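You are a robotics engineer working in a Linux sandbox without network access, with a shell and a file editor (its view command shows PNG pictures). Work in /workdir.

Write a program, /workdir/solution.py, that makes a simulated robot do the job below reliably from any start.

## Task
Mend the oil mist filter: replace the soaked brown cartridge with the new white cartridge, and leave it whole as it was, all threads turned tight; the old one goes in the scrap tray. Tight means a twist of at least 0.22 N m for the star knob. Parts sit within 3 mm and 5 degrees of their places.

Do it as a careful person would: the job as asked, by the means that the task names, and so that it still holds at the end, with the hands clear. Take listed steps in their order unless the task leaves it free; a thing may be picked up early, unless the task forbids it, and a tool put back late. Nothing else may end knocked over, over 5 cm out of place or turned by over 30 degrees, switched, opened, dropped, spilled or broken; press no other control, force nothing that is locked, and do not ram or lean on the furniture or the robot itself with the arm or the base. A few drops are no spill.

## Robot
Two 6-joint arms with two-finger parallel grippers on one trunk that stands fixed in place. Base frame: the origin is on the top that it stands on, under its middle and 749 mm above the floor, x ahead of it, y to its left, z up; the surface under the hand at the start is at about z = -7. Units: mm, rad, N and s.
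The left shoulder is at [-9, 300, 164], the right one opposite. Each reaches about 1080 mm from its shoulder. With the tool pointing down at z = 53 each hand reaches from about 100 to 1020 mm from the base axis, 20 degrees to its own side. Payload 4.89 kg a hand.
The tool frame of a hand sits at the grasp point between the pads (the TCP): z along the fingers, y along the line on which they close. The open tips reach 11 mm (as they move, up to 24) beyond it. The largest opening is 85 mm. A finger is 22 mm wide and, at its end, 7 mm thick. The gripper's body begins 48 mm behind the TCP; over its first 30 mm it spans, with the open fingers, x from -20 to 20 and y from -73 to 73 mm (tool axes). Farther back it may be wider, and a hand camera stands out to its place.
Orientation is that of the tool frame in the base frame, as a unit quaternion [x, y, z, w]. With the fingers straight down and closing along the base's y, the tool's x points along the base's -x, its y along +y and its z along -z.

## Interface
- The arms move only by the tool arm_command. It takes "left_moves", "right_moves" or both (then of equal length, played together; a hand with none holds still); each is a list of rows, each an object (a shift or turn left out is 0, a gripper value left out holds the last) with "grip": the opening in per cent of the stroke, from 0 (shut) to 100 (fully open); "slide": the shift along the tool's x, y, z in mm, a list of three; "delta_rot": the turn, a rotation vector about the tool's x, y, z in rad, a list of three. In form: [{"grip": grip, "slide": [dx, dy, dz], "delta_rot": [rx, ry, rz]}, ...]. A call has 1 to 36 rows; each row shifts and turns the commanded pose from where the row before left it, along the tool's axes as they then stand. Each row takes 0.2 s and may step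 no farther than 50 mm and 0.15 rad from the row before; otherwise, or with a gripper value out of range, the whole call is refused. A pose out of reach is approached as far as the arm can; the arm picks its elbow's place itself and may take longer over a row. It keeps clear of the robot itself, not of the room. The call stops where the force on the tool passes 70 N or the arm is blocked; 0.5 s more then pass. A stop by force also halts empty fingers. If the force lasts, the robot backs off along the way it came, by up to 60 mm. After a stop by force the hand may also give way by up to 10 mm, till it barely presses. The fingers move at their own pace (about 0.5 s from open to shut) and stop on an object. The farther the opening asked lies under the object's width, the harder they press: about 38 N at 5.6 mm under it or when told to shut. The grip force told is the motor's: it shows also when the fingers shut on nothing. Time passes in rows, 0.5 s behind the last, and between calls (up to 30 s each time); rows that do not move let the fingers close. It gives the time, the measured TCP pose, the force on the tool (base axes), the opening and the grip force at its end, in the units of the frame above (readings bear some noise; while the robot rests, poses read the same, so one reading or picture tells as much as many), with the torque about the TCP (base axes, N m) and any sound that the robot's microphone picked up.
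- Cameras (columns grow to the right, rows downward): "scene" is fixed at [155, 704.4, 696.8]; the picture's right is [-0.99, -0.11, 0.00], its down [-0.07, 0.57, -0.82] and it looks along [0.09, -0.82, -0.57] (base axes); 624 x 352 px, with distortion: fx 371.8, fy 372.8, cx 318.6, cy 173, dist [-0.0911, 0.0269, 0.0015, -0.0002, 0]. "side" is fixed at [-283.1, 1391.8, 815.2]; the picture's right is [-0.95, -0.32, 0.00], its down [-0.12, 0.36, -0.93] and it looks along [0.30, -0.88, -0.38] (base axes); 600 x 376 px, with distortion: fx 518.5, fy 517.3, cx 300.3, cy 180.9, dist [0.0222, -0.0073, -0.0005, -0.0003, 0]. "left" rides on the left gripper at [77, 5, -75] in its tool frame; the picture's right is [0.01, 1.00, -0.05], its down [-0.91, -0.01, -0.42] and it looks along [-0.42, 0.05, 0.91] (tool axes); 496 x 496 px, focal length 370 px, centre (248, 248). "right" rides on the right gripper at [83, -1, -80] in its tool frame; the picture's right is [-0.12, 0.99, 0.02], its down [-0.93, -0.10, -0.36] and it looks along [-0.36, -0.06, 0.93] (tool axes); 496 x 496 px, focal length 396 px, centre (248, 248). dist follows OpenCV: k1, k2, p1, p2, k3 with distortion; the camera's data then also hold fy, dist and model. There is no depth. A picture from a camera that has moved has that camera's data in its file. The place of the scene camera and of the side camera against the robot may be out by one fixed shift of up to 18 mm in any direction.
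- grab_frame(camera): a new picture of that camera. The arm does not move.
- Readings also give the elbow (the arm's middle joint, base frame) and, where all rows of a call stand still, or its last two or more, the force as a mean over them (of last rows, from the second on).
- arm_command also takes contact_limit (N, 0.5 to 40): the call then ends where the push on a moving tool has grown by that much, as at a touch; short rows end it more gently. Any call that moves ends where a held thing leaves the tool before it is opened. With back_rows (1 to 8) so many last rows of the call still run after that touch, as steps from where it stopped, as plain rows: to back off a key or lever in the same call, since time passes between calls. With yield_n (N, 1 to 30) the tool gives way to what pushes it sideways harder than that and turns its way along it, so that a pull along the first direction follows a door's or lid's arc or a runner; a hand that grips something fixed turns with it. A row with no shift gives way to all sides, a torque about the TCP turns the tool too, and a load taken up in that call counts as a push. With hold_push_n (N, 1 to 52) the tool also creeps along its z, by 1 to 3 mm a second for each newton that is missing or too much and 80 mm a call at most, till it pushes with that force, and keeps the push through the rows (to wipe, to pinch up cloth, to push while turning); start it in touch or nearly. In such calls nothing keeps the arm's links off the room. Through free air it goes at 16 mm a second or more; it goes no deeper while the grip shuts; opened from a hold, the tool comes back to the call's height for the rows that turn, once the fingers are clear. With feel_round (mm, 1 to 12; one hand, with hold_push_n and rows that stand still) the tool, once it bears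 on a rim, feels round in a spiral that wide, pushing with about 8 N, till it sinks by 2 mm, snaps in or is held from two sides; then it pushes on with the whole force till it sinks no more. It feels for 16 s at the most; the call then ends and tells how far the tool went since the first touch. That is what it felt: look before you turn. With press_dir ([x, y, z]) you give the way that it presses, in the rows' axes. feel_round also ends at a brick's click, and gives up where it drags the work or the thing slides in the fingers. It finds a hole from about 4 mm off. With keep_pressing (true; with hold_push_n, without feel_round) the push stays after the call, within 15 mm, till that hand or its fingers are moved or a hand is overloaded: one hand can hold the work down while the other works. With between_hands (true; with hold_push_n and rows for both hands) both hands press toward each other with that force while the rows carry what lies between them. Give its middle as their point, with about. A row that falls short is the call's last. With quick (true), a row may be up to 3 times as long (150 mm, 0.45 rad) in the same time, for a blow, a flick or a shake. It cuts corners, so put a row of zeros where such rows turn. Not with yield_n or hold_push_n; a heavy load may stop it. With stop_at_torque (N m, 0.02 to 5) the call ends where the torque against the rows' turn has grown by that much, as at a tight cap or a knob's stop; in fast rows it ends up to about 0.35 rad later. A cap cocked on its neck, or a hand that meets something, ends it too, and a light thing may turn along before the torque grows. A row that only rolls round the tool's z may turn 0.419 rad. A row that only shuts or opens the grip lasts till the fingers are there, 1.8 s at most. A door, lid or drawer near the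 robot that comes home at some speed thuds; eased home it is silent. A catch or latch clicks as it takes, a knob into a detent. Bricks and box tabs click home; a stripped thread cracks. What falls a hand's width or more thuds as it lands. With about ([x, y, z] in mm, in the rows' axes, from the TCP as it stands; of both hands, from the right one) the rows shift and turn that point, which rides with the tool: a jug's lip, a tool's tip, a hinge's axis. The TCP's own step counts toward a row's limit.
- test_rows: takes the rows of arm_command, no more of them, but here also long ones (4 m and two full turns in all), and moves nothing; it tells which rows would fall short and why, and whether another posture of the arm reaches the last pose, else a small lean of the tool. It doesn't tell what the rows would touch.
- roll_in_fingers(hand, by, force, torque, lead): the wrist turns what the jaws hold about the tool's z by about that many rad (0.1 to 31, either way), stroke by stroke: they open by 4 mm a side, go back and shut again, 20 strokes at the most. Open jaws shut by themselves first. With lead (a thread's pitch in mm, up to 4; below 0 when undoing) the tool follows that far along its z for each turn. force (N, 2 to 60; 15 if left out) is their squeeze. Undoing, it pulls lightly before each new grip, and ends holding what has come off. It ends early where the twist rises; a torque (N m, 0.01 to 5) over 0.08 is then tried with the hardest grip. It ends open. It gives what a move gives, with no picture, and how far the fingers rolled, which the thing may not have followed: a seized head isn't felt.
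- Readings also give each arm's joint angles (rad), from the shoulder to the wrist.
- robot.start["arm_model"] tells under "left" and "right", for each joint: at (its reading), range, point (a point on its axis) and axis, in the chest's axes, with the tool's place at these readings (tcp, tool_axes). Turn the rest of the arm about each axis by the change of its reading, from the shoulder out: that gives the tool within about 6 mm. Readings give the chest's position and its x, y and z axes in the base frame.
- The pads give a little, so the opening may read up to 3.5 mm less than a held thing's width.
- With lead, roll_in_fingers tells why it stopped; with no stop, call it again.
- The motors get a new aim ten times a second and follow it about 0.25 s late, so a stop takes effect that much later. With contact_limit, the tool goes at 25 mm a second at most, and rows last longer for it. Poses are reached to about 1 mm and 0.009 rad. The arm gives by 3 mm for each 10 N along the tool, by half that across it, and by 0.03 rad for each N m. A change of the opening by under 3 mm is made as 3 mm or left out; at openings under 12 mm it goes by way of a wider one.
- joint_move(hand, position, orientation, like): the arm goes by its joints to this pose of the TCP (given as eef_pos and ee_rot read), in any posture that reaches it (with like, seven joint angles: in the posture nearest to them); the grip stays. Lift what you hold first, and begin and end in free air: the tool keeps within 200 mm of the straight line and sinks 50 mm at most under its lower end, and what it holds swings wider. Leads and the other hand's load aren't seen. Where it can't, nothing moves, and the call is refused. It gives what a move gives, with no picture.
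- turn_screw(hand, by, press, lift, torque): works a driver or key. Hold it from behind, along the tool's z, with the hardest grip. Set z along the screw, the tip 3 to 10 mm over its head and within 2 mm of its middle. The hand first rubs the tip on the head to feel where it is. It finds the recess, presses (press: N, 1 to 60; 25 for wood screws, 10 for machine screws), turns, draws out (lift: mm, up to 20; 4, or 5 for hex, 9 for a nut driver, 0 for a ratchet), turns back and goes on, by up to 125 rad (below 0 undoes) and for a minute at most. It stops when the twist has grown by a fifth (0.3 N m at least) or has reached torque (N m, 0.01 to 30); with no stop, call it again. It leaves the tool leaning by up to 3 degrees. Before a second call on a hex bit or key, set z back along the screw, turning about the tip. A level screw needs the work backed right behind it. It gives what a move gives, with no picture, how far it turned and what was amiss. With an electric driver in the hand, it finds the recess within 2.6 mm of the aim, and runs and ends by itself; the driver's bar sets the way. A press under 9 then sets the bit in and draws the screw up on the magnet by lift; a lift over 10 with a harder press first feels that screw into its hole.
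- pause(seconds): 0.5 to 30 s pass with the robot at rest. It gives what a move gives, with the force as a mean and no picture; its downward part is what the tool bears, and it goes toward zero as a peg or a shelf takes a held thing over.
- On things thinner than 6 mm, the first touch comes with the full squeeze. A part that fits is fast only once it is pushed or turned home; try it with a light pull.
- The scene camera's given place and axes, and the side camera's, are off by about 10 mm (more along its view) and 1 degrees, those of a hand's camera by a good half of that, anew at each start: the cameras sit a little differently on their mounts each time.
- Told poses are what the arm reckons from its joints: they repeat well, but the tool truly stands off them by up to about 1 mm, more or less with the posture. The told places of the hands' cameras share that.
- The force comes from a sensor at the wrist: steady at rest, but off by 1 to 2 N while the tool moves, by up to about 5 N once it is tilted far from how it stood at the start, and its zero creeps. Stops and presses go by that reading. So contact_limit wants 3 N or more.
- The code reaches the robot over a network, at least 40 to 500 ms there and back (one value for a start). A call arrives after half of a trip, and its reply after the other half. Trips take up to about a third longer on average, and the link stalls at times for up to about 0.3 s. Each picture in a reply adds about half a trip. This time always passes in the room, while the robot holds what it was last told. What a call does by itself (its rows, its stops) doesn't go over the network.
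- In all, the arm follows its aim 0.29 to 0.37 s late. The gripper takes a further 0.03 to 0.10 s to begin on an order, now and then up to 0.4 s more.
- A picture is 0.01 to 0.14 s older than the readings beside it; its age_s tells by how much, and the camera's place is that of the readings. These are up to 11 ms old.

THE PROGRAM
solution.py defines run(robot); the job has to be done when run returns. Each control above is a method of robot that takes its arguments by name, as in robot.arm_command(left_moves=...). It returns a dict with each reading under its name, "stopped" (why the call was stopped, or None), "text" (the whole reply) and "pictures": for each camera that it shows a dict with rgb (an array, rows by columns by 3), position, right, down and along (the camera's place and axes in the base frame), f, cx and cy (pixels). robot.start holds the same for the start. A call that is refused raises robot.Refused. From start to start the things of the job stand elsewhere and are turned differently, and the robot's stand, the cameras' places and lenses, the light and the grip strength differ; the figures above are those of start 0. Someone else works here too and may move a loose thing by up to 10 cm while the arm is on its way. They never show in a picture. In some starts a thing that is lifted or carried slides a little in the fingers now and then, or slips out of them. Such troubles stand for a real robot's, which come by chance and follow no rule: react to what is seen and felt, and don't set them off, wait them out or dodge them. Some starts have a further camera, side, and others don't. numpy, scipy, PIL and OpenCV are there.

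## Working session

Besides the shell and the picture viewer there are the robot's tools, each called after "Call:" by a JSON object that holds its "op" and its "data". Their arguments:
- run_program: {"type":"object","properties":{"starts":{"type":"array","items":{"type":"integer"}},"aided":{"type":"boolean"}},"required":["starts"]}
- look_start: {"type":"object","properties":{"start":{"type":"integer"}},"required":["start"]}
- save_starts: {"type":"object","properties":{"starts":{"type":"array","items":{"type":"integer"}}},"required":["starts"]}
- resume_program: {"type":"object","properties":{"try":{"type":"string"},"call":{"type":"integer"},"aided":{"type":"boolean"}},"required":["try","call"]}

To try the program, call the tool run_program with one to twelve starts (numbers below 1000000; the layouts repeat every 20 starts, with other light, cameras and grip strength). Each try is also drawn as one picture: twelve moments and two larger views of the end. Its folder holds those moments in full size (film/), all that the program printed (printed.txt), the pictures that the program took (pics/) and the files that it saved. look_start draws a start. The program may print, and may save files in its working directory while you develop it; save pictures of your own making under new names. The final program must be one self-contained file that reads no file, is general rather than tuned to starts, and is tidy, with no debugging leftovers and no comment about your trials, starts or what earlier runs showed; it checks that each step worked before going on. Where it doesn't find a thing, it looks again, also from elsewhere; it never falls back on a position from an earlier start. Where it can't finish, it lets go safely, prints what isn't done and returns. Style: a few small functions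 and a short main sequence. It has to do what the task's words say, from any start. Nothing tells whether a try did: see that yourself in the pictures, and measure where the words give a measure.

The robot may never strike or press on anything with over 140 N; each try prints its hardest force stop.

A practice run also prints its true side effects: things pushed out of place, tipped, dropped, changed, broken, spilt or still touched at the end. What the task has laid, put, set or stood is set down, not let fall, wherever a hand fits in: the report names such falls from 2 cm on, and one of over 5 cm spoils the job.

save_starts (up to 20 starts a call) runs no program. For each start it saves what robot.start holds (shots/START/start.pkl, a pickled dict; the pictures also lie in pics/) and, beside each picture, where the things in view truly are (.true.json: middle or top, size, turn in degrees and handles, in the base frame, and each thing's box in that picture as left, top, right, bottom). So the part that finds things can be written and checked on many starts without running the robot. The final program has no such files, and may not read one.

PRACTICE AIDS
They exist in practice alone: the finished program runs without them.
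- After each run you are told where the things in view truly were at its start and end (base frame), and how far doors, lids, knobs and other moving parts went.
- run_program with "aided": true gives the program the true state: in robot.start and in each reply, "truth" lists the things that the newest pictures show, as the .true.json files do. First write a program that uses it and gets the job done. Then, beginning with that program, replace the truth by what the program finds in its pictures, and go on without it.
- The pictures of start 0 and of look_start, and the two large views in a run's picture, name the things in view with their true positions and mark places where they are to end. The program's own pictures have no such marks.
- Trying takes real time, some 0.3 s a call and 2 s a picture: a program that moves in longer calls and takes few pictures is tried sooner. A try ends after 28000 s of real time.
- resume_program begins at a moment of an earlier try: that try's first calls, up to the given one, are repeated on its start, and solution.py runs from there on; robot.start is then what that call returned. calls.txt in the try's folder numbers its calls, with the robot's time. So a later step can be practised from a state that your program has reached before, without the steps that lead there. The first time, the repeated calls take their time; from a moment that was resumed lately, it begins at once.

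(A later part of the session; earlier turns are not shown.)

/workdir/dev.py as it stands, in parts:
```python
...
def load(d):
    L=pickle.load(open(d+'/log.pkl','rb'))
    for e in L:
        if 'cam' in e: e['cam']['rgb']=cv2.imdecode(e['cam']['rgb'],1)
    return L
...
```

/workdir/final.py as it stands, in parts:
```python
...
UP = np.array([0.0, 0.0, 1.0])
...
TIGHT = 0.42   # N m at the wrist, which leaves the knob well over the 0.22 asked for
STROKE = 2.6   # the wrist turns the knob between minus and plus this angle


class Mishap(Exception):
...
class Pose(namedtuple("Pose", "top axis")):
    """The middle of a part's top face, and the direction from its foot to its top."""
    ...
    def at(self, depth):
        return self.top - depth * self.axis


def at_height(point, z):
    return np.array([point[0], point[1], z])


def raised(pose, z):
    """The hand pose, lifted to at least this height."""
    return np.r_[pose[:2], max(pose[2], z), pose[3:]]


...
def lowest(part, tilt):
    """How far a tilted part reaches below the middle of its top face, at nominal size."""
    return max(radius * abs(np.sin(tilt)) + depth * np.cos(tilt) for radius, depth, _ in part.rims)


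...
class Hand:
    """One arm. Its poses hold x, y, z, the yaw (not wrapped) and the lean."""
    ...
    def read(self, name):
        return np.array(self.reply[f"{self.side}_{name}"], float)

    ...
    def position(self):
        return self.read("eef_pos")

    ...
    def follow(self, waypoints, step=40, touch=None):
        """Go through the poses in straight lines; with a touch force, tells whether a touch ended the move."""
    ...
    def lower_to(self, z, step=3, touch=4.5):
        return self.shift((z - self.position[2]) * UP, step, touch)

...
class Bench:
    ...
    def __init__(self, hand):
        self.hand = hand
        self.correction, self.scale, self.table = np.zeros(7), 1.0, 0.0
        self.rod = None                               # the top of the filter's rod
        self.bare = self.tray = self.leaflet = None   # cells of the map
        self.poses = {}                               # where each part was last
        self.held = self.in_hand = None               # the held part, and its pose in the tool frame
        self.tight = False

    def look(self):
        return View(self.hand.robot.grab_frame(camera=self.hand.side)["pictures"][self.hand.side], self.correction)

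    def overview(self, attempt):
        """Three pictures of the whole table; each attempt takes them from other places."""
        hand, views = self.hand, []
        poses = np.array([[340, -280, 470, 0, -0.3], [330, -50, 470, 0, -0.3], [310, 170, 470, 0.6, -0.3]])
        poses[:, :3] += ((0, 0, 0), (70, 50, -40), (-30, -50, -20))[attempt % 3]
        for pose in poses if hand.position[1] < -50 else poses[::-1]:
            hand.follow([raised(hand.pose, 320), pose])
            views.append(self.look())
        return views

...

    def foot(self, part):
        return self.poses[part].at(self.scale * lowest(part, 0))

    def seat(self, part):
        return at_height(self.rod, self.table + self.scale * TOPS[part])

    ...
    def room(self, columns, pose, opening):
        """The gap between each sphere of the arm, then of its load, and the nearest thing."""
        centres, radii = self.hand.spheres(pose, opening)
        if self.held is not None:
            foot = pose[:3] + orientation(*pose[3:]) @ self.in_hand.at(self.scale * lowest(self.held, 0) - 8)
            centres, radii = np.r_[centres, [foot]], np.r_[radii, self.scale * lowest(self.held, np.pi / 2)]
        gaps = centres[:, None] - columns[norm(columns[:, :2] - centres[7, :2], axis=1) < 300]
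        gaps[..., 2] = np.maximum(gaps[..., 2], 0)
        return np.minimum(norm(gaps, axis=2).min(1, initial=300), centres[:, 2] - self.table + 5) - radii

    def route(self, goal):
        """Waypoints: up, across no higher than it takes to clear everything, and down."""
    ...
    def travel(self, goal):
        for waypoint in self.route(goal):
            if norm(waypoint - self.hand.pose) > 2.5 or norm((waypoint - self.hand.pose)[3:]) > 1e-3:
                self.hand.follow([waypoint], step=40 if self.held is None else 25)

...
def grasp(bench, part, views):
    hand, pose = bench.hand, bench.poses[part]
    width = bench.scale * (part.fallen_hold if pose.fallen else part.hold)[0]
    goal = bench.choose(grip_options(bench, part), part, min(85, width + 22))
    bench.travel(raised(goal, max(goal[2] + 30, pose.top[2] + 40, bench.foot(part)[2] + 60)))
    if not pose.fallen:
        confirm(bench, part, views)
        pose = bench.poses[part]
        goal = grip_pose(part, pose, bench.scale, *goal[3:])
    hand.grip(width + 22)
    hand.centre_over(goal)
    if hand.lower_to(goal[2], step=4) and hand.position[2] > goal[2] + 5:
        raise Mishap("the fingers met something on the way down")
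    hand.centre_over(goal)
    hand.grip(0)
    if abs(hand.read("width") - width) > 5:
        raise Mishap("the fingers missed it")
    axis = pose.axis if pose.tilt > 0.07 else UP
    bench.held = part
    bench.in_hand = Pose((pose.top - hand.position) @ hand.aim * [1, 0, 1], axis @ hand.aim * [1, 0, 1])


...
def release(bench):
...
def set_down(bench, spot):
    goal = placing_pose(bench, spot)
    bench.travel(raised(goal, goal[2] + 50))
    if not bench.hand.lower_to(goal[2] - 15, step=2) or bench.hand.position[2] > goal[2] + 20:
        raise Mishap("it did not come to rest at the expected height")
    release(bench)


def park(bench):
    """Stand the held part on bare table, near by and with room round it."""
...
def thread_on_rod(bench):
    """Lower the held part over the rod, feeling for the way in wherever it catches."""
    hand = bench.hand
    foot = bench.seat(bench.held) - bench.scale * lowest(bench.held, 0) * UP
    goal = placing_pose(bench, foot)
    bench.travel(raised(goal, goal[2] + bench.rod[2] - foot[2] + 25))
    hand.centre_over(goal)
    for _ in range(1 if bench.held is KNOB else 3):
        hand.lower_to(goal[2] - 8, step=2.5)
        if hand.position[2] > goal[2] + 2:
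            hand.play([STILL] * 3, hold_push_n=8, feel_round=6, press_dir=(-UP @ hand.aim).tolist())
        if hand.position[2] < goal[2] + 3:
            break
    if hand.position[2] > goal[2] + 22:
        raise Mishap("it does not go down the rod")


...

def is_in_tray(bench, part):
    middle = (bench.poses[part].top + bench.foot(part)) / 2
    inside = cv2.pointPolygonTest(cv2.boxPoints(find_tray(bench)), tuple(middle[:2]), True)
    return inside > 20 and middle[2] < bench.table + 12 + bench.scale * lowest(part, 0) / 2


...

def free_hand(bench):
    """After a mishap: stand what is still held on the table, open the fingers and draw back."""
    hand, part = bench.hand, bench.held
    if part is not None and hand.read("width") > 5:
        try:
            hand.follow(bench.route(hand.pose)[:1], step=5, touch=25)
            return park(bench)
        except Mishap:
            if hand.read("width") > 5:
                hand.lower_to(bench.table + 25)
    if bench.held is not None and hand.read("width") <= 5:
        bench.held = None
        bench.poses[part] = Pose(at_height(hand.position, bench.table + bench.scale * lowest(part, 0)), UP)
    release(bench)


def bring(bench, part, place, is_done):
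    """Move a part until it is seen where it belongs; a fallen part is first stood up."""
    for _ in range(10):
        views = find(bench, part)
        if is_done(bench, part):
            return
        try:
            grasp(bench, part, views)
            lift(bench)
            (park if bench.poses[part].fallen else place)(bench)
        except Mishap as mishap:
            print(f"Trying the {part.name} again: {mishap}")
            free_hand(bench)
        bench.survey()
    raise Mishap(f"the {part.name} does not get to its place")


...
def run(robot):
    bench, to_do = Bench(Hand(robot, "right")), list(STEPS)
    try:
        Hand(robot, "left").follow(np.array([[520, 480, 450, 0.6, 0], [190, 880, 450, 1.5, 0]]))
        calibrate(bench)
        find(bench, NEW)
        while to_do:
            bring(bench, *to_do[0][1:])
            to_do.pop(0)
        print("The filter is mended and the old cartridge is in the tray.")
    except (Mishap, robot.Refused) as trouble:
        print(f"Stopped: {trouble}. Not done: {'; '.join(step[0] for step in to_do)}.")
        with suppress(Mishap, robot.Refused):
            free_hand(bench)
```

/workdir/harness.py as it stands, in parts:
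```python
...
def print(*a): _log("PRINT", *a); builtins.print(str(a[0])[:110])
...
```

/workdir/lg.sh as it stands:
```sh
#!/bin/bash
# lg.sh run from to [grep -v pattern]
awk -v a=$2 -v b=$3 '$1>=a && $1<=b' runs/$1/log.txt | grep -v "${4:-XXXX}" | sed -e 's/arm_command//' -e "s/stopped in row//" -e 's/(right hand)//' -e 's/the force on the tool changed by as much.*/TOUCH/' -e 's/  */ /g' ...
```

```bash
cd /workdir && ./lg.sh 016_start12 200 999 "near\|search"; echo ------; ./lg.sh 016_start13 100 999 "near\|search"
```

```text
 201 374 [128.9, 135.0, 60.3] w 54.4 F [0.2, 1.2, -0.6] Tz 0.06 [' 29 : TOUCH
 216 395 FOUND old cartridge [129. 135.7 69.5] seat [-200.6 234.5 -62. ] tilt 0.2 err [-0.1 -0.1 -0.5] tilt 0
 217 395 test right hand would fall short: row 5, 6, 7, 8 (row 5: the arm would meet the other arm; short by 79.0 mm and 0.0 rad; another posture of the arm reaches
 218 395 choose old cartridge [129. 135.8 60. ] yaw 0.91 lean -0.60 room [52. 30. 72. 90. 197.]
 228 413 PICKED old cartridge w 55.2 [4.7 0. -7.4] [-0.4 0.9 -1.5]
 230 414 choose old cartridge [274.5 225.4 67.5] yaw 1.05 lean -0.60 room [22. 23. 123. 150. 95.]
 234 426 [275.1, 225.7, 65.5] w 55.2 F [0.1, 1.3, -0.4] Tz 0.1 [' 30 : TOUCH
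 238 432 PRINT Stopped: the arm fell short of its aim. Not done: put the old cartridge in the tray; fit the new cartridge; refit the retainer; refit the hood; screw the k
 240 434 END cpu 24 pics 50
------
 100 226 choose star knob [149.8 -135.2 19.1] yaw 0.80 lean -0.00 room [12. 12. 35. 86. 115.]
 103 240 [149.9, -135.2, 18.8] w 36.9 F [0.6, 0.4, 0.6] Tz 0.0 [' 28 : TOUCH
 119 271 FOUND star knob [149.4 -135.3 17.7] seat [-143.8 35.7 -161.8] tilt 0.3 err [0.4 -0.3 1.4] tilt 0
 126 286 FOUND hood [293.6 -170.9 155.7] seat [0.5 0.1 -0.2] tilt 1.4 err [-0.7 -0.1 1.1] tilt 0
 127 286 choose hood [293. -171. 131.2] yaw 0.11 lean 0.00 room [11. 15. 60. 157. 207.]
 132 301 PICKED hood w 72.3 [-0.5 -0. -23.8] [0.5 0.2 1.7]
 134 307 choose hood [319.7 -25.3 79.4] yaw 0.70 lean -0.00 room [63. 49. 54. 158. 105.]
 137 314 [319.9, -25.8, 129.6] w 0.0 F [0.2, 0.3, -0.5] Tz 0.01 ['heard: thud', ' 8 : the held thing left the tool; the commanded pose is now the measured ']
 137 314 PRINT Trying the hood again: 8 : the held thing left the tool; the commanded pose is now the measured one
 152 342 FOUND hood [393.7 61.4 31.9] seat [100.5 232.4 -124. ] tilt 89.9 err [-0.4 -0.2 1.9] tilt 90
 153 342 choose hood [372.8 37.2 31.9] yaw -2.28 lean 0.50 room [26. 22. 38. 131. 22.]
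 158 366 PICKED hood w 71.7 [27.9 -0. -15.7] [-0.2 0.6 -0.6]
 160 368 choose hood [334.8 -0.3 71.2] yaw 1.02 lean -1.07 room [67. 26. 110. 112. 61.]
 164 386 [334.8, -1.5, 70.6] w 71.7 F [1.2, -1.1, -0.5] Tz -0.17 [' 28 : TOUCH
 179 414 FOUND hood [333.6 -2.1 102.6] seat [40.5 168.9 -53.3] tilt 0.5 err [0.2 0.2 1. ] tilt 0
 186 428 FOUND retainer [293.2 -170.7 131.3] seat [0. 0.3 -0.2] tilt 0.9 err [0.2 0.1 0.8] tilt 0
 187 428 choose retainer [293.2 -170.8 142.6] yaw 0.12 lean 0.00 room [7. 13. 67. 168. 215.]
 196 448 PICKED retainer w 20.4 [-0.2 -0. 11. ] [0.4 0.6 0. ]
 198 452 choose retainer [189.9 89.8 23.8] yaw 1.06 lean -0.00 room [17. 17. 30. 94. 94.]
 202 466 [190.8, 89.0, 27.5] w 20.4 F [0.6, 0.5, -0.7] Tz 0.01 [' 26 : TOUCH
 217 495 FOUND retainer [191. 88.9 12. ] seat [-102.2 259.9 -119.5] tilt 0.3 err [0. -0. 1.5] tilt 0
 224 510 FOUND old cartridge [293.2 -170.9 114.4] seat [-0. 0.1 -0.2] tilt 0.2 err [0.3 0.1 1.4] tilt 0
 225 510 choose old cartridge [293.2 -170.9 105.9] yaw 0.11 lean -0.60 room [21. 28. 28. 50. 89.]
 231 525 PICKED old cartridge w 48.9 [5.1 -0. -7.3] [-0.1 0.1 0.1]
 232 530 [292.6, -171.0, 174.8] w 7.2 F [0.1, 0.1, -0.2] Tz -0.03 [' 15 : the held thing left the tool; the commanded pose is now the measured']
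 232 530 PRINT Trying the old cartridge again: 15 : the held thing left the tool; the commanded pose is now the measured one
 233 531 [292.6, -171.0, 174.8] w 7.2 F [0.4, -0.1, 0.2] Tz -0.12 [' 3 : TOUCH
 234 531 test right hand would fall short: row 8, 9 (row 8: the arm would meet the robot's body; short by 36.0 mm and 0.0 rad; no clear posture reaches the last pos
 235 531 test right hand would fall short: row 6, 7, 8, 9 (row 6: the arm would meet the robot's body; short by 13.0 mm and 0.244 rad; no clear posture reaches the 
 236 531 choose old cartridge [300. -295. 52.9] yaw -0.94 lean -0.60 room [43. 47. 78. 33. 153.]
 237 534 [291.4, -171.3, 179.3] w 7.2 F [1.0, 0.2, -1.1] Tz 0.1 ['stops so far: 1, the hardest at 79 N', ' 3 : the force on the tool passed its limit at 79 N (the reading
 238 536 [291.3, -171.3, 179.3] w 7.2 F [0.2, 0.2, -0.1] Tz 0.05 ['stops so far: 1, the hardest at 79 N', ' 3 : TOUCH
 239 537 [291.4, -171.3, 179.2] w 29.7 F [-0.2, -0.8, 0.0] Tz -0.04 ['stops so far: 1, the hardest at 79 N']
 240 540 [292.1, -171.1, 244.5] w 29.7 F [0.7, 1.1, 0.0] Tz 0.06 ['stops so far: 1, the hardest at 79 N']
 241 542 [292.1, -171.1, 244.4] w 85.2 F [0.7, 0.9, 0.3] Tz 0.06 ['stops so far: 1, the hardest at 79 N']
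 242 544 [339.0, -277.8, 471.1] w 85.2 F [-1.3, 0.6, -0.3] Tz 0.01 ['stops so far: 1, the hardest at 79 N']
 244 548 [330.5, -50.0, 468.0] w 85.2 F [0.2, 0.5, -0.5] Tz 0.0 ['stops so far: 1, the hardest at 79 N']
 246 552 [310.2, 168.5, 467.2] w 85.2 F [0.4, -0.5, 0.6] Tz -0.03 ['stops so far: 1, the hardest at 79 N']
 249 556 [290.4, -171.1, 281.5] w 85.2 F [0.4, 0.6, 0.5] Tz 0.01 ['stops so far: 1, the hardest at 79 N']
 250 558 [291.3, -171.7, 278.5] w 85.2 F [0.1, 0.4, 0.5] Tz -0.01 ['stops so far: 1, the hardest at 79 N']
 253 564 [291.4, -171.6, 278.3] w 85.2 F [0.2, 0.5, -0.3] Tz 0.0 ['stops so far: 1, the hardest at 79 N']
 254 564 FOUND old cartridge [293.3 -171. 114.4] seat [0.1 0. -0.1] tilt 0.3 err [0.4 0. 1.4] tilt 0
 255 564 choose old cartridge [293.3 -171. 105.9] yaw 0.11 lean -0.60 room [20. 28. 28. 50. 89.]
 256 573 [293.6, -171.8, 154.8] w 85.2 F [0.8, 0.6, -0.2] Tz 0.05 ['stops so far: 1, the hardest at 79 N']
 258 576 [293.5, -171.8, 154.8] w 71.1 F [0.9, 0.7, -0.1] Tz 0.06 ['stops so far: 1, the hardest at 79 N']
 259 577 [293.0, -171.1, 154.6] w 71.1 F [0.4, 1.1, -0.3] Tz 0.09 ['stops so far: 1, the hardest at 79 N']
 260 581 [293.3, -171.2, 106.2] w 71.1 F [1.0, 0.6, -0.6] Tz 0.04 ['stops so far: 1, the hardest at 79 N']
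 261 583 [293.0, -171.4, 106.3] w 48.3 F [0.5, 0.1, -0.1] Tz 0.02 ['stops so far: 1, the hardest at 79 N']
 261 583 PICKED old cartridge w 48.3 [4.9 0. -7.2] [0.5 0.1 -0.1]
 262 589 [291.8, -171.0, 232.8] w 48.3 F [0.9, -0.3, -1.5] Tz -0.03 ['stops so far: 1, the hardest at 79 N']
 263 589 choose old cartridge [341.7 184.5 57.1] yaw 0.93 lean -0.60 room [14. 15. 115. 165. 217.]
 264 591 [291.3, -171.0, 257.2] w 48.3 F [0.3, 0.6, -1.9] Tz 0.04 ['stops so far: 1, the hardest at 79 N']
 265 595 [343.7, 184.8, 254.6] w 48.3 F [0.1, -0.1, -2.6] Tz -0.02 ['stops so far: 1, the hardest at 79 N']
 266 598 [341.3, 183.9, 107.3] w 48.3 F [0.6, -0.6, -1.8] Tz -0.06 ['stops so far: 1, the hardest at 79 N']
 267 602 [341.7, 183.9, 79.4] w 48.3 F [0.1, -0.5, -0.4] Tz -0.04 ['stops so far: 1, the hardest at 79 N', ' 17 : TOUCH
 267 602 PRINT Trying the old cartridge again: it did not come to rest at the expected height
 268 605 [341.4, 183.8, 124.5] w 48.0 F [0.1, 0.6, -1.3] Tz 0.03 ['stops so far: 1, the hardest at 79 N']
 269 605 test right hand would fall short: row 3, 4 (row 3: the arm would meet the other arm; short by 9.0 mm and 0.017 rad; no clear posture reaches the last pose 
 270 605 choose old cartridge [200. 220. 53.1] yaw 0.85 lean -0.60 room [47. 43. 125. 109. 201.]
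 271 609 [199.6, 218.9, 102.8] w 48.0 F [0.7, -0.5, -1.5] Tz -0.04 ['stops so far: 1, the hardest at 79 N']
 272 613 [200.7, 219.6, 80.4] w 48.0 F [1.1, 0.5, -1.2] Tz -0.04 ['stops so far: 1, the hardest at 79 N', ' 14 : TOUCH
 273 614 [200.7, 219.7, 79.9] w 48.0 F [-0.2, 0.5, -2.1] Tz 0.06 ['stops so far: 1, the hardest at 79 N', ' 3 : TOUCH
 274 616 [200.7, 219.7, 79.9] w 70.5 F [-0.3, 0.6, -1.5] Tz 0.07 ['stops so far: 1, the hardest at 79 N']
 275 619 [199.8, 219.3, 145.9] w 70.5 F [0.6, 0.3, -2.1] Tz -0.03 ['stops so far: 1, the hardest at 79 N']
 276 620 [199.8, 219.3, 145.8] w 85.2 F [1.0, 0.4, -2.3] Tz -0.05 ['stops so far: 1, the hardest at 79 N']
 277 622 [199.1, 219.0, 257.3] w 85.2 F [1.0, 0.8, -1.2] Tz -0.01 ['stops so far: 1, the hardest at 79 N']
 277 622 PRINT Stopped: the arm fell short of its aim. Not done: put the old cartridge in the tray; fit the new cartridge; refit the retainer; refit the hood; screw the k
 278 623 [198.9, 219.1, 257.2] w 85.2 F [0.7, 0.8, -1.5] Tz 0.0 ['stops so far: 1, the hardest at 79 N']
 279 625 [198.6, 219.1, 258.1] w 85.2 F [1.0, 1.1, -1.6] Tz 0.0 ['stops so far: 1, the hardest at 79 N']
 279 625 END cpu 34 pics 55
```

```bash
cd /workdir && ls runs/016_start13 runs/016_start13/film; cat runs/016_start13/printed.txt | cut -c1-300; python - <<'E'
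import pickle
D=pickle.load(open('/workdir/runs/016_start13/log.pkl','rb'))
for p in D['pics'][-4:]:
    print(p['call'], p['T'].get('soaked brown cartridge'))
E
```

```text
runs/016_start13:
calls.txt
film
film.png
log.pkl
log.txt
pics
printed.txt
solution.py

runs/016_start13/film:
00_0s.png
01_27s.png
02_63s.png
03_87s.png
04_113s.png
05_145s.png
06_198s.png
07_254s.png
08_319s.png
09_400s.png
10_523s.png
11_625s.png
Trying the hood again: stopped in row 8 (right hand): the held thing left the tool; the commanded pose is now 
Trying the old cartridge again: stopped in row 15 (right hand): the held thing left the tool; the commanded po
Trying the old cartridge again: it did not come to rest at the expected height
Stopped: the arm fell short of its aim. Not done: put the old cartridge in the tray; fit the new cartridge; re
247 {'name': 'soaked brown cartridge', 'centre': [293.0, -171.0, 80.0], 'size': [49.0, 48.0, 67.0], 'yaw': -98.0, 'tilt': 0, 'foot_top_z': [47.0, 114.0]}
251 {'name': 'soaked brown cartridge', 'centre': [293.0, -171.0, 80.0], 'size': [49.0, 48.0, 67.0], 'yaw': -98.0, 'tilt': 0, 'foot_top_z': [47.0, 114.0]}
254 {'name': 'soaked brown cartridge', 'centre': [293.0, -171.0, 80.0], 'size': [49.0, 48.0, 67.0], 'yaw': -98.0, 'tilt': 0, 'foot_top_z': [47.0, 114.0]}
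257 {'name': 'soaked brown cartridge', 'centre': [293.0, -171.0, 80.0], 'size': [49.0, 48.0, 67.0], 'yaw': -98.0, 'tilt': 0, 'foot_top_z': [47.0, 114.0]}
```

View /workdir/start0/pics/000_side.png

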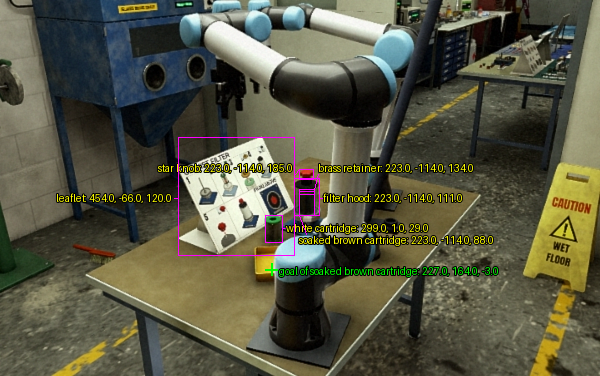

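View /workdir/runs/016_start13/film.png

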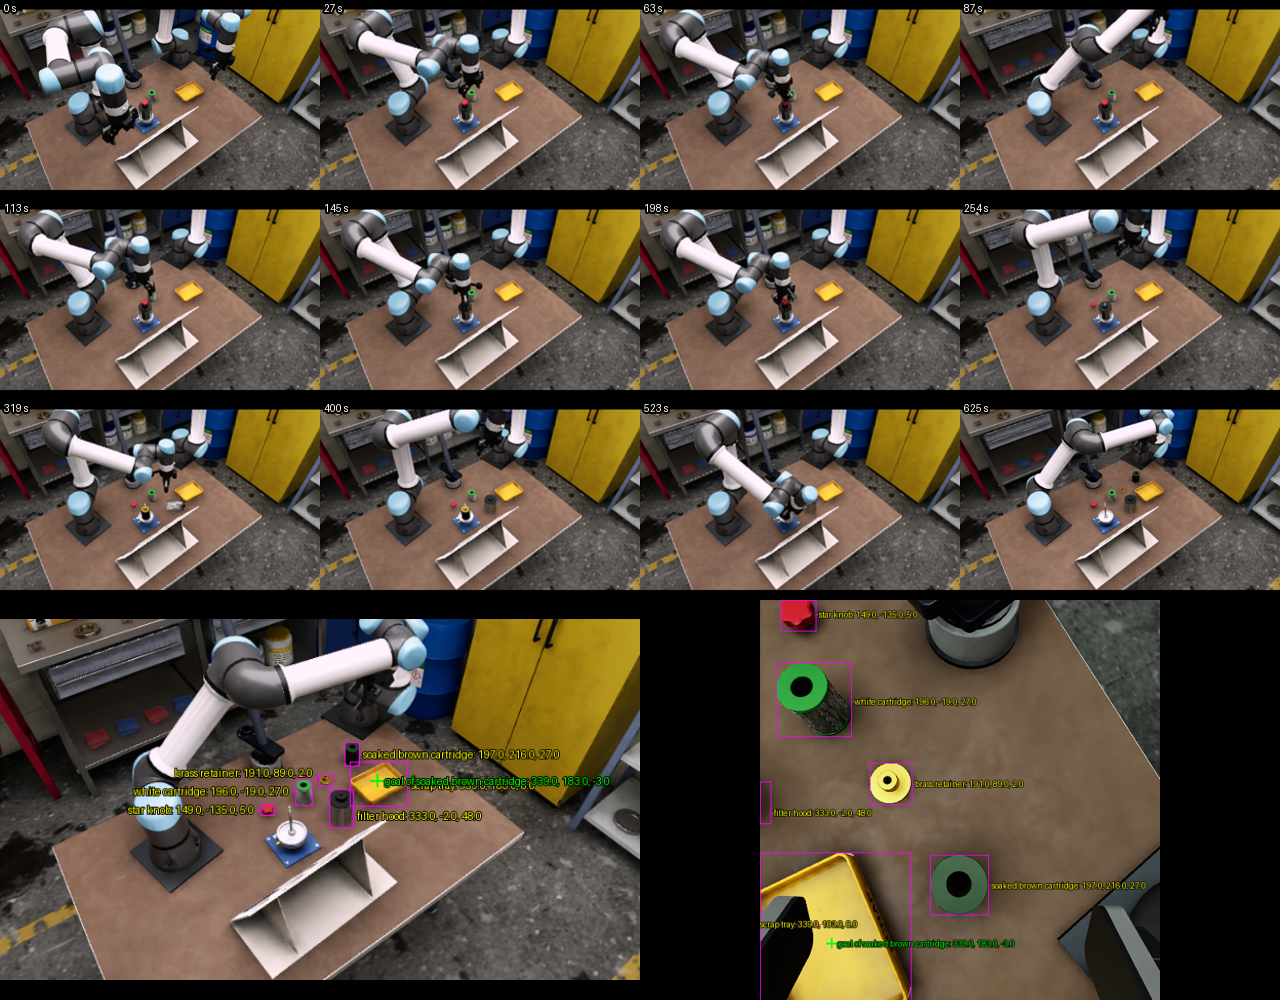

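```bash
cd /workdir && cp final.py final_v2.py && python - <<'E'
s=open('final.py').read()
def rep(a,b,n=1):
    global s
    assert s.count(a)==n,(s.count(a),a)
    s=s.replace(a,b)
rep('''        self.held = self.in_hand = None               # the held part, and its pose in the tool frame
''','''        self.held = self.in_hand = self.width = None  # the held part, its pose in the tool frame, its width
''')
rep('''            hand.follow([raised(hand.pose, 320), pose])
            views.append(self.look())
''','''            hand.follow([raised(hand.pose, 300) * [1, 1, 1, 1, hand.position[2] > 300], pose])
            views.append(self.look())
''')
rep('''    def foot(self, part):
''','''    def still_holds(self):
        return self.held is not None and self.hand.read("width") > self.width - 6

    def foot(self, part):
''')
rep('''self.in_hand.at(self.scale * lowest(self.held, 0) - 8)''','''self.in_hand.at(self.scale * lowest(self.held, 0))''')
rep('''    bench.held = part
''','''    bench.held, bench.width = part, hand.read("width")
''')
rep('''bench.hand.position[2] > goal[2] + 20:''','''bench.hand.position[2] > goal[2] + SLIDE:''')
rep('''    bench.travel(raised(goal, goal[2] + bench.rod[2] - foot[2] + 25))''','''    bench.travel(raised(goal, goal[2] + bench.rod[2] - foot[2] + SLIDE))''')
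rep('''    if hand.position[2] > goal[2] + 22:''','''    if hand.position[2] > goal[2] + SLIDE:''')
rep('''STROKE = 2.6   # the wrist turns the knob between minus and plus this angle
''','''STROKE = 2.6   # the wrist turns the knob between minus and plus this angle
SLIDE = 35     # how far a part can slide down in the fingers and still be held
''')
a=s.index('def free_hand'); b=s.index('def bring')
s=s[:a]+'''def free_hand(bench):
    """After a mishap: stand what is still held on the table, open the fingers and draw back."""
    hand = bench.hand
    with suppress(Mishap):
        if bench.still_holds() and not hand.follow(bench.route(hand.pose)[:1], step=5, touch=25):
            return park(bench)
    with suppress(Mishap):
        if bench.still_holds():
            hand.lower_to(bench.table + 25)
    if bench.held is not None and not bench.still_holds():
        below = at_height(hand.position, bench.table + bench.scale * lowest(bench.held, 0))
        over_rod = norm((below - bench.rod)[:2]) < 25
        bench.poses[bench.held] = Pose(bench.seat(bench.held) if over_rod else below, UP)
        bench.held = None
    release(bench)


'''+s[b:]
rep('''        Hand(robot, "left").follow(np.array([[520, 480, 450, 0.6, 0], [190, 880, 450, 1.5, 0]]))
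''','''        swing_aside(Hand(robot, "left"))
''')
rep('''def is_in_tray(bench, part):''','''def swing_aside(hand):
    hand.follow([np.array([520, 480, 450, 0.6, 0])])
    hand.follow(np.array([[230, 870, 450, 1.5, 0], [-190, 830, 450, 2.4, 0]]), touch=12)


def is_in_tray(bench, part):''')
open('final.py','w').write(s)
E
cat final.py harness.py > solution.py
```

```text
(no output)
```

Call:
{"op": "run_program", "data": {"starts": [13,12,5,0,1,3], "aided": true}}

```text
start 13: the program ran to its end; ended at 1061 s after 452 calls; force stops 0; side effects: none; picture: runs/017_start13/film.png
truly, at the start (base frame, mm): white cartridge middle [196.0, -19.0, 27.0], turned -133.0 degrees; brass retainer middle [293.0, -171.0, 122.0], turned -102.0 degrees; filter hood middle [293.0, -171.0, 101.0], turned -102.0 degrees; star knob middle [293.0, -171.0, 167.0], turned 104.0 degrees; soaked brown cartridge middle [293.0, -171.0, 80.0], turned -102.0 degrees; mist scrap top [339.0, 183.0, -3.0], turned -104.0 degrees; leaflet middle [473.0, -266.0, 127.0], turned -99.0 degrees; scrap tray middle [339.0, 183.0, 8.0], turned -104.0 degrees
truly, at the end (base frame, mm): white cartridge middle [294.0, -171.0, 80.0], turned 26.0 degrees; brass retainer middle [293.0, -171.0, 122.0], turned 172.0 degrees; filter hood middle [293.0, -171.0, 101.0], turned -109.0 degrees; star knob middle [293.0, -171.0, 167.0], turned -74.0 degrees; soaked brown cartridge middle [340.0, 186.0, 31.0], turned 28.0 degrees; mist scrap top [339.0, 183.0, -3.0], turned -104.0 degrees; scrap tray middle [339.0, 183.0, 8.0], turned -104.0 degrees
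Trying the new cartridge again: it is no longer where it was
The filter is mended and the old cartridge is in the tray.

start 12: the program ran to its end; ended at 880 s after 461 calls; force stops 0; side effects: none; picture: runs/017_start12/film.png
truly, at the start (base frame, mm): white cartridge middle [220.0, 65.0, 33.0], turned 126.0 degrees; brass retainer middle [330.0, -99.0, 140.0], turned -84.0 degrees; filter hood middle [330.0, -99.0, 116.0], turned -84.0 degrees; star knob middle [330.0, -99.0, 191.0], turned -48.0 degrees; soaked brown cartridge middle [330.0, -99.0, 93.0], turned -84.0 degrees; mist scrap top [276.0, 222.0, 0.0], turned -94.0 degrees; leaflet middle [523.0, -7.0, 130.0], turned -89.0 degrees
truly, at the end (base frame, mm): white cartridge middle [329.0, -99.0, 93.0], turned -132.0 degrees; brass retainer middle [329.0, -98.0, 140.0], turned -77.0 degrees; filter hood middle [329.0, -99.0, 116.0], turned -84.0 degrees; star knob middle [330.0, -99.0, 190.0], turned -104.0 degrees; soaked brown cartridge middle [276.0, 225.0, 37.0], turned 47.0 degrees; mist scrap top [276.0, 222.0, 0.0], turned -94.0 degrees; scrap tray middle [276.0, 222.0, 11.0], turned -94.0 degrees; leaflet middle [523.0, -7.0, 130.0], turned -89.0 degrees
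Trying the retainer again: it does not lift freely
Trying the new cartridge again: it is no longer where it was
The filter is mended and the old cartridge is in the tray.

start 5: the program ran to its end; ended at 873 s after 408 calls; force stops 0; side effects: none; picture: runs/017_start5/film.png
truly, at the start (base frame, mm): white cartridge middle [229.0, 57.0, 28.0], turned -31.0 degrees; brass retainer middle [270.0, -138.0, 125.0], turned -96.0 degrees; filter hood middle [270.0, -138.0, 104.0], turned -96.0 degrees; star knob middle [270.0, -138.0, 171.0], turned -105.0 degrees; soaked brown cartridge middle [270.0, -138.0, 82.0], turned -96.0 degrees; mist scrap top [277.0, 229.0, -1.0], turned -97.0 degrees; leaflet middle [515.0, -89.0, 120.0], turned -106.0 degrees
truly, at the end (base frame, mm): white cartridge middle [270.0, -138.0, 82.0], turned 84.0 degrees; brass retainer middle [270.0, -138.0, 125.0], turned -97.0 degrees; filter hood middle [-55.0, 271.0, 31.0], turned -159.0 degrees; star knob middle [333.0, 9.0, 6.0], turned 19.0 degrees; soaked brown cartridge middle [275.0, 230.0, 33.0], turned 126.0 degrees; mist scrap top [277.0, 229.0, -1.0], turned -97.0 degrees; scrap tray middle [277.0, 229.0, 10.0], turned -97.0 degrees
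Trying the hood again: stopped in row 8 (right hand): the held thing left the tool; the commanded pose is now 
Trying the hood again: stopped in row 6 (right hand): the held thing left the tool; the commanded pose is now 
Stopped: the arm fell short of its aim. Not done: refit the hood; screw the knob tight; see that the old cartr

start 0: the program ran to its end; ended at 901 s after 431 calls; force stops 0; side effects: none; picture: runs/017_start0/film.png
truly, at the start (base frame, mm): white cartridge middle [299.0, 1.0, 29.0], turned -2.0 degrees; brass retainer middle [223.0, -114.0, 134.0], turned -105.0 degrees; filter hood middle [223.0, -114.0, 111.0], turned -105.0 degrees; star knob middle [223.0, -114.0, 185.0], turned 47.0 degrees; soaked brown cartridge middle [223.0, -114.0, 88.0], turned -105.0 degrees; mist scrap top [227.0, 164.0, -3.0], turned -65.0 degrees; leaflet middle [454.0, -66.0, 120.0], turned -106.0 degrees
truly, at the end (base frame, mm): white cartridge middle [223.0, -114.0, 88.0], turned 61.0 degrees; brass retainer middle [223.0, -114.0, 134.0], turned -87.0 degrees; filter hood middle [223.0, -114.0, 111.0], turned -139.0 degrees; star knob middle [223.0, -114.0, 183.0], turned 145.0 degrees; soaked brown cartridge middle [228.0, 166.0, 33.0], turned -134.0 degrees; mist scrap top [227.0, 164.0, -3.0], turned -65.0 degrees; scrap tray middle [227.0, 164.0, 8.0], turned -65.0 degrees; leaflet middle [454.0, -66.0, 120.0], turned -106.0 degrees
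The filter is mended and the old cartridge is in the tray.

start 1: the program ran to its end; ended at 940 s after 457 calls; force stops 0; side effects: none; picture: runs/017_start1/film.png
truly, at the start (base frame, mm): white cartridge middle [208.0, 52.0, 36.0], turned -74.0 degrees; brass retainer middle [316.0, -67.0, 141.0], turned -83.0 degrees; filter hood middle [316.0, -67.0, 118.0], turned -83.0 degrees; star knob middle [316.0, -67.0, 190.0], turned -83.0 degrees; soaked brown cartridge middle [316.0, -67.0, 95.0], turned -83.0 degrees; mist scrap top [251.0, 274.0, 3.0], turned -85.0 degrees; leaflet middle [520.0, -91.0, 137.0], turned -80.0 degrees
truly, at the end (base frame, mm): white cartridge middle [316.0, -67.0, 95.0], turned -129.0 degrees; brass retainer middle [316.0, -67.0, 141.0], turned -134.0 degrees; filter hood middle [316.0, -67.0, 118.0], turned -180.0 degrees; star knob middle [316.0, -67.0, 190.0], turned -10.0 degrees; soaked brown cartridge middle [251.0, 278.0, 40.0], turned -55.0 degrees; mist scrap top [251.0, 274.0, 3.0], turned -85.0 degrees; scrap tray middle [251.0, 274.0, 13.0], turned -85.0 degrees
Trying the hood again: it is no longer where it was
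The filter is mended and the old cartridge is in the tray.

start 3: the program ran to its end; ended at 694 s after 376 calls; force stops 3, the hardest at 90 N; side effects: mist cartridge old was dropped, not set down; picture: runs/017_start3/film.png
truly, at the start (base frame, mm): white cartridge middle [273.0, 50.0, 33.0], turned -49.0 degrees; brass retainer middle [256.0, -78.0, 138.0], turned -82.0 degrees; filter hood middle [256.0, -78.0, 115.0], turned -82.0 degrees; star knob middle [256.0, -78.0, 188.0], turned -129.0 degrees; soaked brown cartridge middle [256.0, -78.0, 92.0], turned -82.0 degrees; mist scrap top [150.0, 187.0, 1.0], turned 92.0 degrees; leaflet middle [473.0, -71.0, 124.0], turned -74.0 degrees
truly, at the end (base frame, mm): white cartridge middle [273.0, 50.0, 33.0], turned -49.0 degrees; brass retainer middle [82.0, -322.0, 6.0], turned 28.0 degrees; filter hood middle [137.0, 39.0, 56.0], turned 64.0 degrees; star knob middle [276.0, -229.0, 9.0], turned 43.0 degrees; soaked brown cartridge middle [256.0, -78.0, 92.0], turned 64.0 degrees; mist scrap top [149.0, 186.0, 1.0], turned 92.0 degrees
Trying the retainer again: stopped in row 5 (right hand): the held thing left the tool; the commanded pose is 
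Trying the retainer again: the fingers missed it
Trying the retainer again: the fingers met something on the way down
Trying the retainer again: the fingers met something on the way down
Trying the retainer again: the fingers met something on the way down
Trying the retainer again: the fingers missed it
Trying the retainer again: stopped in row 4 (right hand): the force on the tool passed its limit at 86 N (the 
Trying the retainer again: the fingers met something on the way down
Trying the retainer again: stopped in row 4 (right hand): the force on the tool passed its limit at 90 N (the 
Trying the retainer again: stopped in row 4 (right hand): the force on the tool passed its limit at 70 N (the 
Stopped: the retainer does not get to its place. Not done: take off the retainer; put the old cartridge in the
```

```bash
cd /workdir && ./lg.sh 017_start3 100 300 "near\|search\|stops so far.*N'\]$" | head -90
```

```text
 113 242 FOUND star knob [276. -229.5 22.6] seat [19.8 -151.5 -178.2] tilt 0.7 err [0.2 -0.4 1.1] tilt 0
 120 252 FOUND hood [256.5 -77.6 174.2] seat [0.2 0.3 -0.7] tilt 1.3 err [-0.2 -0.8 -0. ] tilt 0
 121 252 choose hood [256.1 -78.1 147.2] yaw 0.10 lean 0.00 room [11. 12. 55. 152. 203.]
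 126 265 PICKED hood w 79.2 [-0.7 0. -27.7] [0.3 -0.7 1.9]
 128 271 choose hood [140.6 39.6 88.9] yaw 2.61 lean -0.00 room [48. 54. 38. 32. 99.]
 132 287 [139.0, 39.7, 88.5] w 79.2 F [-0.1, 0.0, -1.2] Tz 0.0 [' 28 : TOUCH
 148 313 FOUND hood [138.6 40.2 116.2] seat [-117.6 118.1 -58.6] tilt 0.9 err [1.1 -0.6 1. ] tilt 0
 155 325 FOUND retainer [255.1 -78.3 115.2] seat [-1.2 -0.4 -32.6] tilt 175.7 err [-0.2 -0.2 -13.5] tilt 0
 156 325 choose retainer [249.9 -79.2 138.1] yaw 0.17 lean 0.80 room [4. 7. 64. 17. 141.]
 164 344 PICKED retainer w 54.0 [12.6 0. 19.7] [-0.8 -1.5 1.1]
 166 347 choose retainer [356.9 -326.9 24.3] yaw -1.27 lean -1.20 room [18. 18. 89. 37. 88.]
 168 350 [272.0, -128.4, 239.3] w 0.0 F [-0.6, -0.3, -0.1] Tz 0.01 ['heard: thud, thud', ' 5 : the held thing left the tool; the commanded pose is now the measured ']
 168 350 PRINT Trying the retainer again: 5 : the held thing left the tool; the commanded pose is now the measured one
 184 372 FOUND retainer [174.6 -96.1 31.2] seat [-81.7 -18.2 -116.6] tilt 86.3 err [101.8 227.2 24.6] tilt 180
 185 372 choose retainer [191. -93.9 30.2] yaw 0.14 lean 0.60 room [2. 2. 27. 11. 81.]
 196 396 PRINT Trying the retainer again: the fingers missed it
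 211 418 FOUND retainer [168.8 -81.6 -17.6] seat [-87.5 -3.7 -165.4] tilt 85.9 err [96. 241.7 -24.2] tilt 180
 212 418 choose retainer [185.2 -79.3 -18.8] yaw 0.14 lean 0.40 room [-28. -28. 6. 15. 72.]
 216 431 [185.8, -78.9, 20.7] w 72.5 F [-0.6, -0.5, 2.0] Tz 0.03 [' 7 : TOUCH
 216 431 PRINT Trying the retainer again: the fingers met something on the way down
 231 452 FOUND retainer [170.3 -79.9 -21.8] seat [-85.9 -1.9 -169.6] tilt 90.9 err [97.6 243.5 -27.6] tilt 180
 232 452 choose retainer [186.8 -77.5 -21.5] yaw 0.14 lean 0.40 room [-30. -30. 3. 15. 75.]
 236 465 [187.2, -76.9, 22.0] w 72.5 F [-0.1, -0.3, 2.3] Tz 0.03 [' 6 : TOUCH
 236 465 PRINT Trying the retainer again: the fingers met something on the way down
 252 487 FOUND retainer [249. -164.8 0.6] seat [-7.3 -86.9 -147.2] tilt 90.8 err [165.7 166.5 -5.3] tilt 180
 253 487 test right hand would fall short: row 11, 12 (row 11: the arm would meet the robot's body; short by 18.0 mm and 0.0 rad; another posture of the arm reaches
 254 487 test right hand would fall short: row 11, 12 (row 11: the arm would meet the robot's body; short by 9.0 mm and 0.0 rad; another posture of the arm reaches 
 255 487 choose retainer [246.8 -148.3 0.8] yaw 1.70 lean 0.30 room [-9. -10. 7. 93. 104.]
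 261 502 [247.0, -148.2, 21.1] w 72.5 F [-0.5, -0.8, 3.7] Tz -0.02 [' 13 : TOUCH
 261 502 PRINT Trying the retainer again: the fingers met something on the way down
 277 526 FOUND retainer [175.6 -124. 25.9] seat [-80.6 -46.1 -121.9] tilt 91.5 err [102.9 199.2 20.2] tilt 180
 278 526 test right hand would fall short: row 4, 5, 6 (row 4: the arm would meet the robot's body; short by 3.0 mm and 0.035 rad; no clear posture reaches the last
 279 526 choose retainer [192.1 -121.8 26.4] yaw 3.28 lean -0.80 room [3. -1. 23. 30. 28.]
 289 549 PRINT Trying the retainer again: the fingers missed it
```

```bash
cd /workdir && ./lg.sh 017_start5 230 999 "near\|search"; for r in 13 12 1; do echo == $r; grep -B4 -A1 "PRINT Trying" runs/017_start$r/log.txt | sed 's/  */ /g' | cut -c1-170; done
```

```text
 230 489 FOUND retainer [301. -294.7 11.6] seat [31.3 -156.7 -122.4] tilt 0.4 err [-0. 0.2 0. ] tilt 0
 237 500 FOUND old cartridge [269.5 -138.2 115.6] seat [-0.2 -0.1 -1.2] tilt 0.1 err [-0.5 -0.1 0.2] tilt 0
 238 500 choose old cartridge [269.5 -138.2 107. ] yaw 2.94 lean -0.60 room [25. 23. 26. 59. 133.]
 245 514 PICKED old cartridge w 49.6 [5. -0. -6.9] [0.4 -1.9 -0.5]
 247 520 test right hand would fall short: row 7, 8 (row 7: joint 3 at its end (1 is at the shoulder); short by 58.0 mm and 0.279 rad; another posture of the arm re
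 248 520 test right hand would fall short: row 7, 8 (row 7: joint 3 at its end (1 is at the shoulder); short by 59.0 mm and 0.349 rad; another posture of the arm re
 249 520 choose old cartridge [277.7 230.4 58.9] yaw 0.45 lean -0.60 room [15. 16. 116. 143. 105.]
 253 534 [276.7, 230.6, 72.3] w 49.6 F [-0.5, 0.1, 2.2] Tz 0.05 [' 22 : TOUCH
 268 557 FOUND old cartridge [275.7 230.1 65.9] seat [5.9 368.2 -50.9] tilt 0.1 err [0.7 0.2 -0.5] tilt 0
 274 568 FOUND new cartridge [229.1 57.2 61.5] seat [-40.6 195.3 -55.3] tilt 0.6 err [-0.2 0.2 0.1] tilt 0
 275 568 choose new cartridge [229. 57.2 52.9] yaw 0.96 lean -0.60 room [42. 46. 49. 140. 153.]
 282 582 PICKED new cartridge w 50.0 [4.9 0. -6.7] [-0.1 -0.7 1.3]
 284 583 choose new cartridge [269.4 -138. 108.5] yaw 2.94 lean -0.60 room [25. 23. 28. 58. 134.]
 290 608 [268.3, -137.3, 116.6] w 50.0 F [0.8, -1.8, -1.8] Tz 0.16 [' 26 : TOUCH
 291 627 [270.2, -137.6, 107.6] w 49.6 F [-5.8, -6.8, 6.5] Tz 0.11 ['the right tool went since the first touch: [1.7, -0.1, 0.0]']
 291 627 ONROD new cartridge [0.8 0.4 -0.9] err [0.6 -0.8 -0.5] tilt 0
 307 655 FOUND new cartridge [269.9 -137.7 115.3] seat [0.2 0.3 -1.5] tilt 0.1 err [-0.2 0.3 -0.1] tilt 0
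 314 668 FOUND retainer [300.9 -294.9 11.8] seat [31.2 -156.9 -122.2] tilt 0.5 err [-0.2 0.1 0.2] tilt 0
 315 668 choose retainer [300.9 -294.9 22.9] yaw -0.04 lean 0.00 room [15. 15. 49. 120. 142.]
 325 684 PICKED retainer w 21.3 [-0.9 0. 11.3] [0.7 -0.9 0.2]
 327 685 choose retainer [268.9 -138. 145.2] yaw -0.06 lean -0.00 room [10. 11. 70. 168. 215.]
 331 696 [269.1, -138.2, 192.7] w 21.3 F [4.0, -2.0, -2.0] Tz 0.02 [' 18 : TOUCH
 332 702 [270.2, -138.9, 144.5] w 21.3 F [0.5, -1.1, 1.5] Tz 0.01 ['the right tool went since the first touch: [1.1, -1.1, -48.9]', ' 3 : it sank and bears again, or is h
 332 702 ONROD retainer [0.7 -0.7 -0.8] err [1. -0.5 -0.4] tilt 1
 347 724 FOUND retainer [269.8 -138.4 132.8] seat [0.1 -0.4 -1.2] tilt 0.8 err [-0.2 -0.5 -0.8] tilt 0
 354 738 FOUND hood [148.3 -3.6 104.1] seat [-121.4 134.4 -54.6] tilt 1.2 err [1.3 0.9 -0.2] tilt 0
 355 738 choose hood [148.8 -3.4 79.3] yaw 1.04 lean 0.00 room [39. 71. 33. 39. 111.]
 361 752 PICKED hood w 72.8 [-0.7 0. -23.9] [0.5 -1. 0.6]
 363 754 choose hood [269.1 -138. 134.9] yaw -0.06 lean -0.00 room [11. 12. 64. 158. 207.]
 365 759 [221.3, -85.7, 301.8] w 0.0 F [0.0, -0.8, -0.4] Tz 0.03 ['heard: thud, thud', ' 6 : the held thing left the tool; the commanded pose is now the measured ']
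 365 759 PRINT Trying the hood again: 6 : the held thing left the tool; the commanded pose is now the measured one
 406 871 PRINT Stopped: the arm fell short of its aim. Not done: refit the hood; screw the knob tight; see that the old cartridge is still in the tray.
 408 873 END cpu 101 pics 92
== 13
 233 562 near new cartridge [49, 50] 0.80 [196.4 -19.6 60.2] tilt 0.5 err [ 0.2 -0.8 0.3] tilt 0
 233 562 FOUND new cartridge [196.4 -19.6 60.2] seat [-96.7 151.5 -54.5] tilt 0.5 err [ 0.2 -0.8 0.3] tilt 0
 234 562 choose new cartridge [196.4 -19.6 51.7] yaw 1.82 lean -0.60 room [ 45. 20. 63. 80. 127.]
 236 566 near new cartridge [51] 0.22 [233. 27.9 -11.3] tilt 13.0 err [ 6.4 6.9 -70.4] tilt 0
 236 566 PRINT Trying the new cartridge again: it is no longer where it was
 251 595 near new cartridge [55, 56] 0.03 [188.1 -20.5 55.8] tilt 17.9 err [-44.4 -36.4 -2.5] tilt 0
== 12
 158 323 near retainer [35] 0.62 [329.8 -98.6 149.3] tilt 0.7 err [-0.2 0.3 -0.3] tilt 0
 158 323 near retainer [33, 34, 35] 0.64 [329.8 -98.6 149.2] tilt 0.7 err [-0.2 0.3 -0.3] tilt 0
 161 328 PICKED retainer w 23.2 [-0.1 0. 9.6] [2.1 1.5 0.4]
 162 331 arm_command [329.2, -98.5, 200.7] w 7.9 F [0.7, 0.6, -5.2] Tz 0.15 ['stopped in row 12 (right hand): the force on the tool changed by as much as was asked; the c
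 162 331 PRINT Trying the retainer again: it does not lift freely
 177 353 near retainer [39, 40] 0.66 [330. -99.1 149.3] tilt 0.2 err [ 0. -0.1 -0.3] tilt 0
--
 253 490 near new cartridge [55, 56] 0.85 [220.1 64.8 69.9] tilt 0.6 err [-0.2 -0.5 -0.3] tilt 0
 253 490 FOUND new cartridge [220.1 64.8 69.9] seat [-109.5 163.6 -61.6] tilt 0.6 err [-0.2 -0.5 -0.3] tilt 0
 254 490 choose new cartridge [220. 64.7 60.3] yaw 0.99 lean -0.60 room [ 53. 53. 123. 135. 130.]
 256 493 near new cartridge [57] 0.04 [221.7 65.3 84.9] tilt 5.2 err [ 82.1 -59.2 14.9] tilt 0
 256 493 PRINT Trying the new cartridge again: it is no longer where it was
 271 515 near new cartridge [61, 62] 0.04 [227.3 69.7 77.8] tilt 33.5 err [ 98.7 -36.7 13.8] tilt 0
== 1
 311 640 near hood [65, 66] 0.72 [164.3 -93.8 118.3] tilt 0.7 err [-0.4 0.2 -0.3] tilt 0
 311 640 FOUND hood [164.3 -93.8 118.3] seat [-151.4 -26.8 -58.8] tilt 0.7 err [-0.4 0.2 -0.3] tilt 0
 312 640 choose hood [164. -93.8 91.1] yaw 0.56 lean 0.00 room [ 36. 76. 70. 71. 200.]
 314 645 near hood [67] 0.13 [133.9 -58.8 142. ] tilt 1.7 err [ -5.3 -48. 23.4] tilt 0
 314 645 PRINT Trying the hood again: it is no longer where it was
 330 669 near hood [71, 72] 0.05 [163.7 -96.5 132.5] tilt 14.3 err [ 19.9 -71.1 15.8] tilt 0
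```

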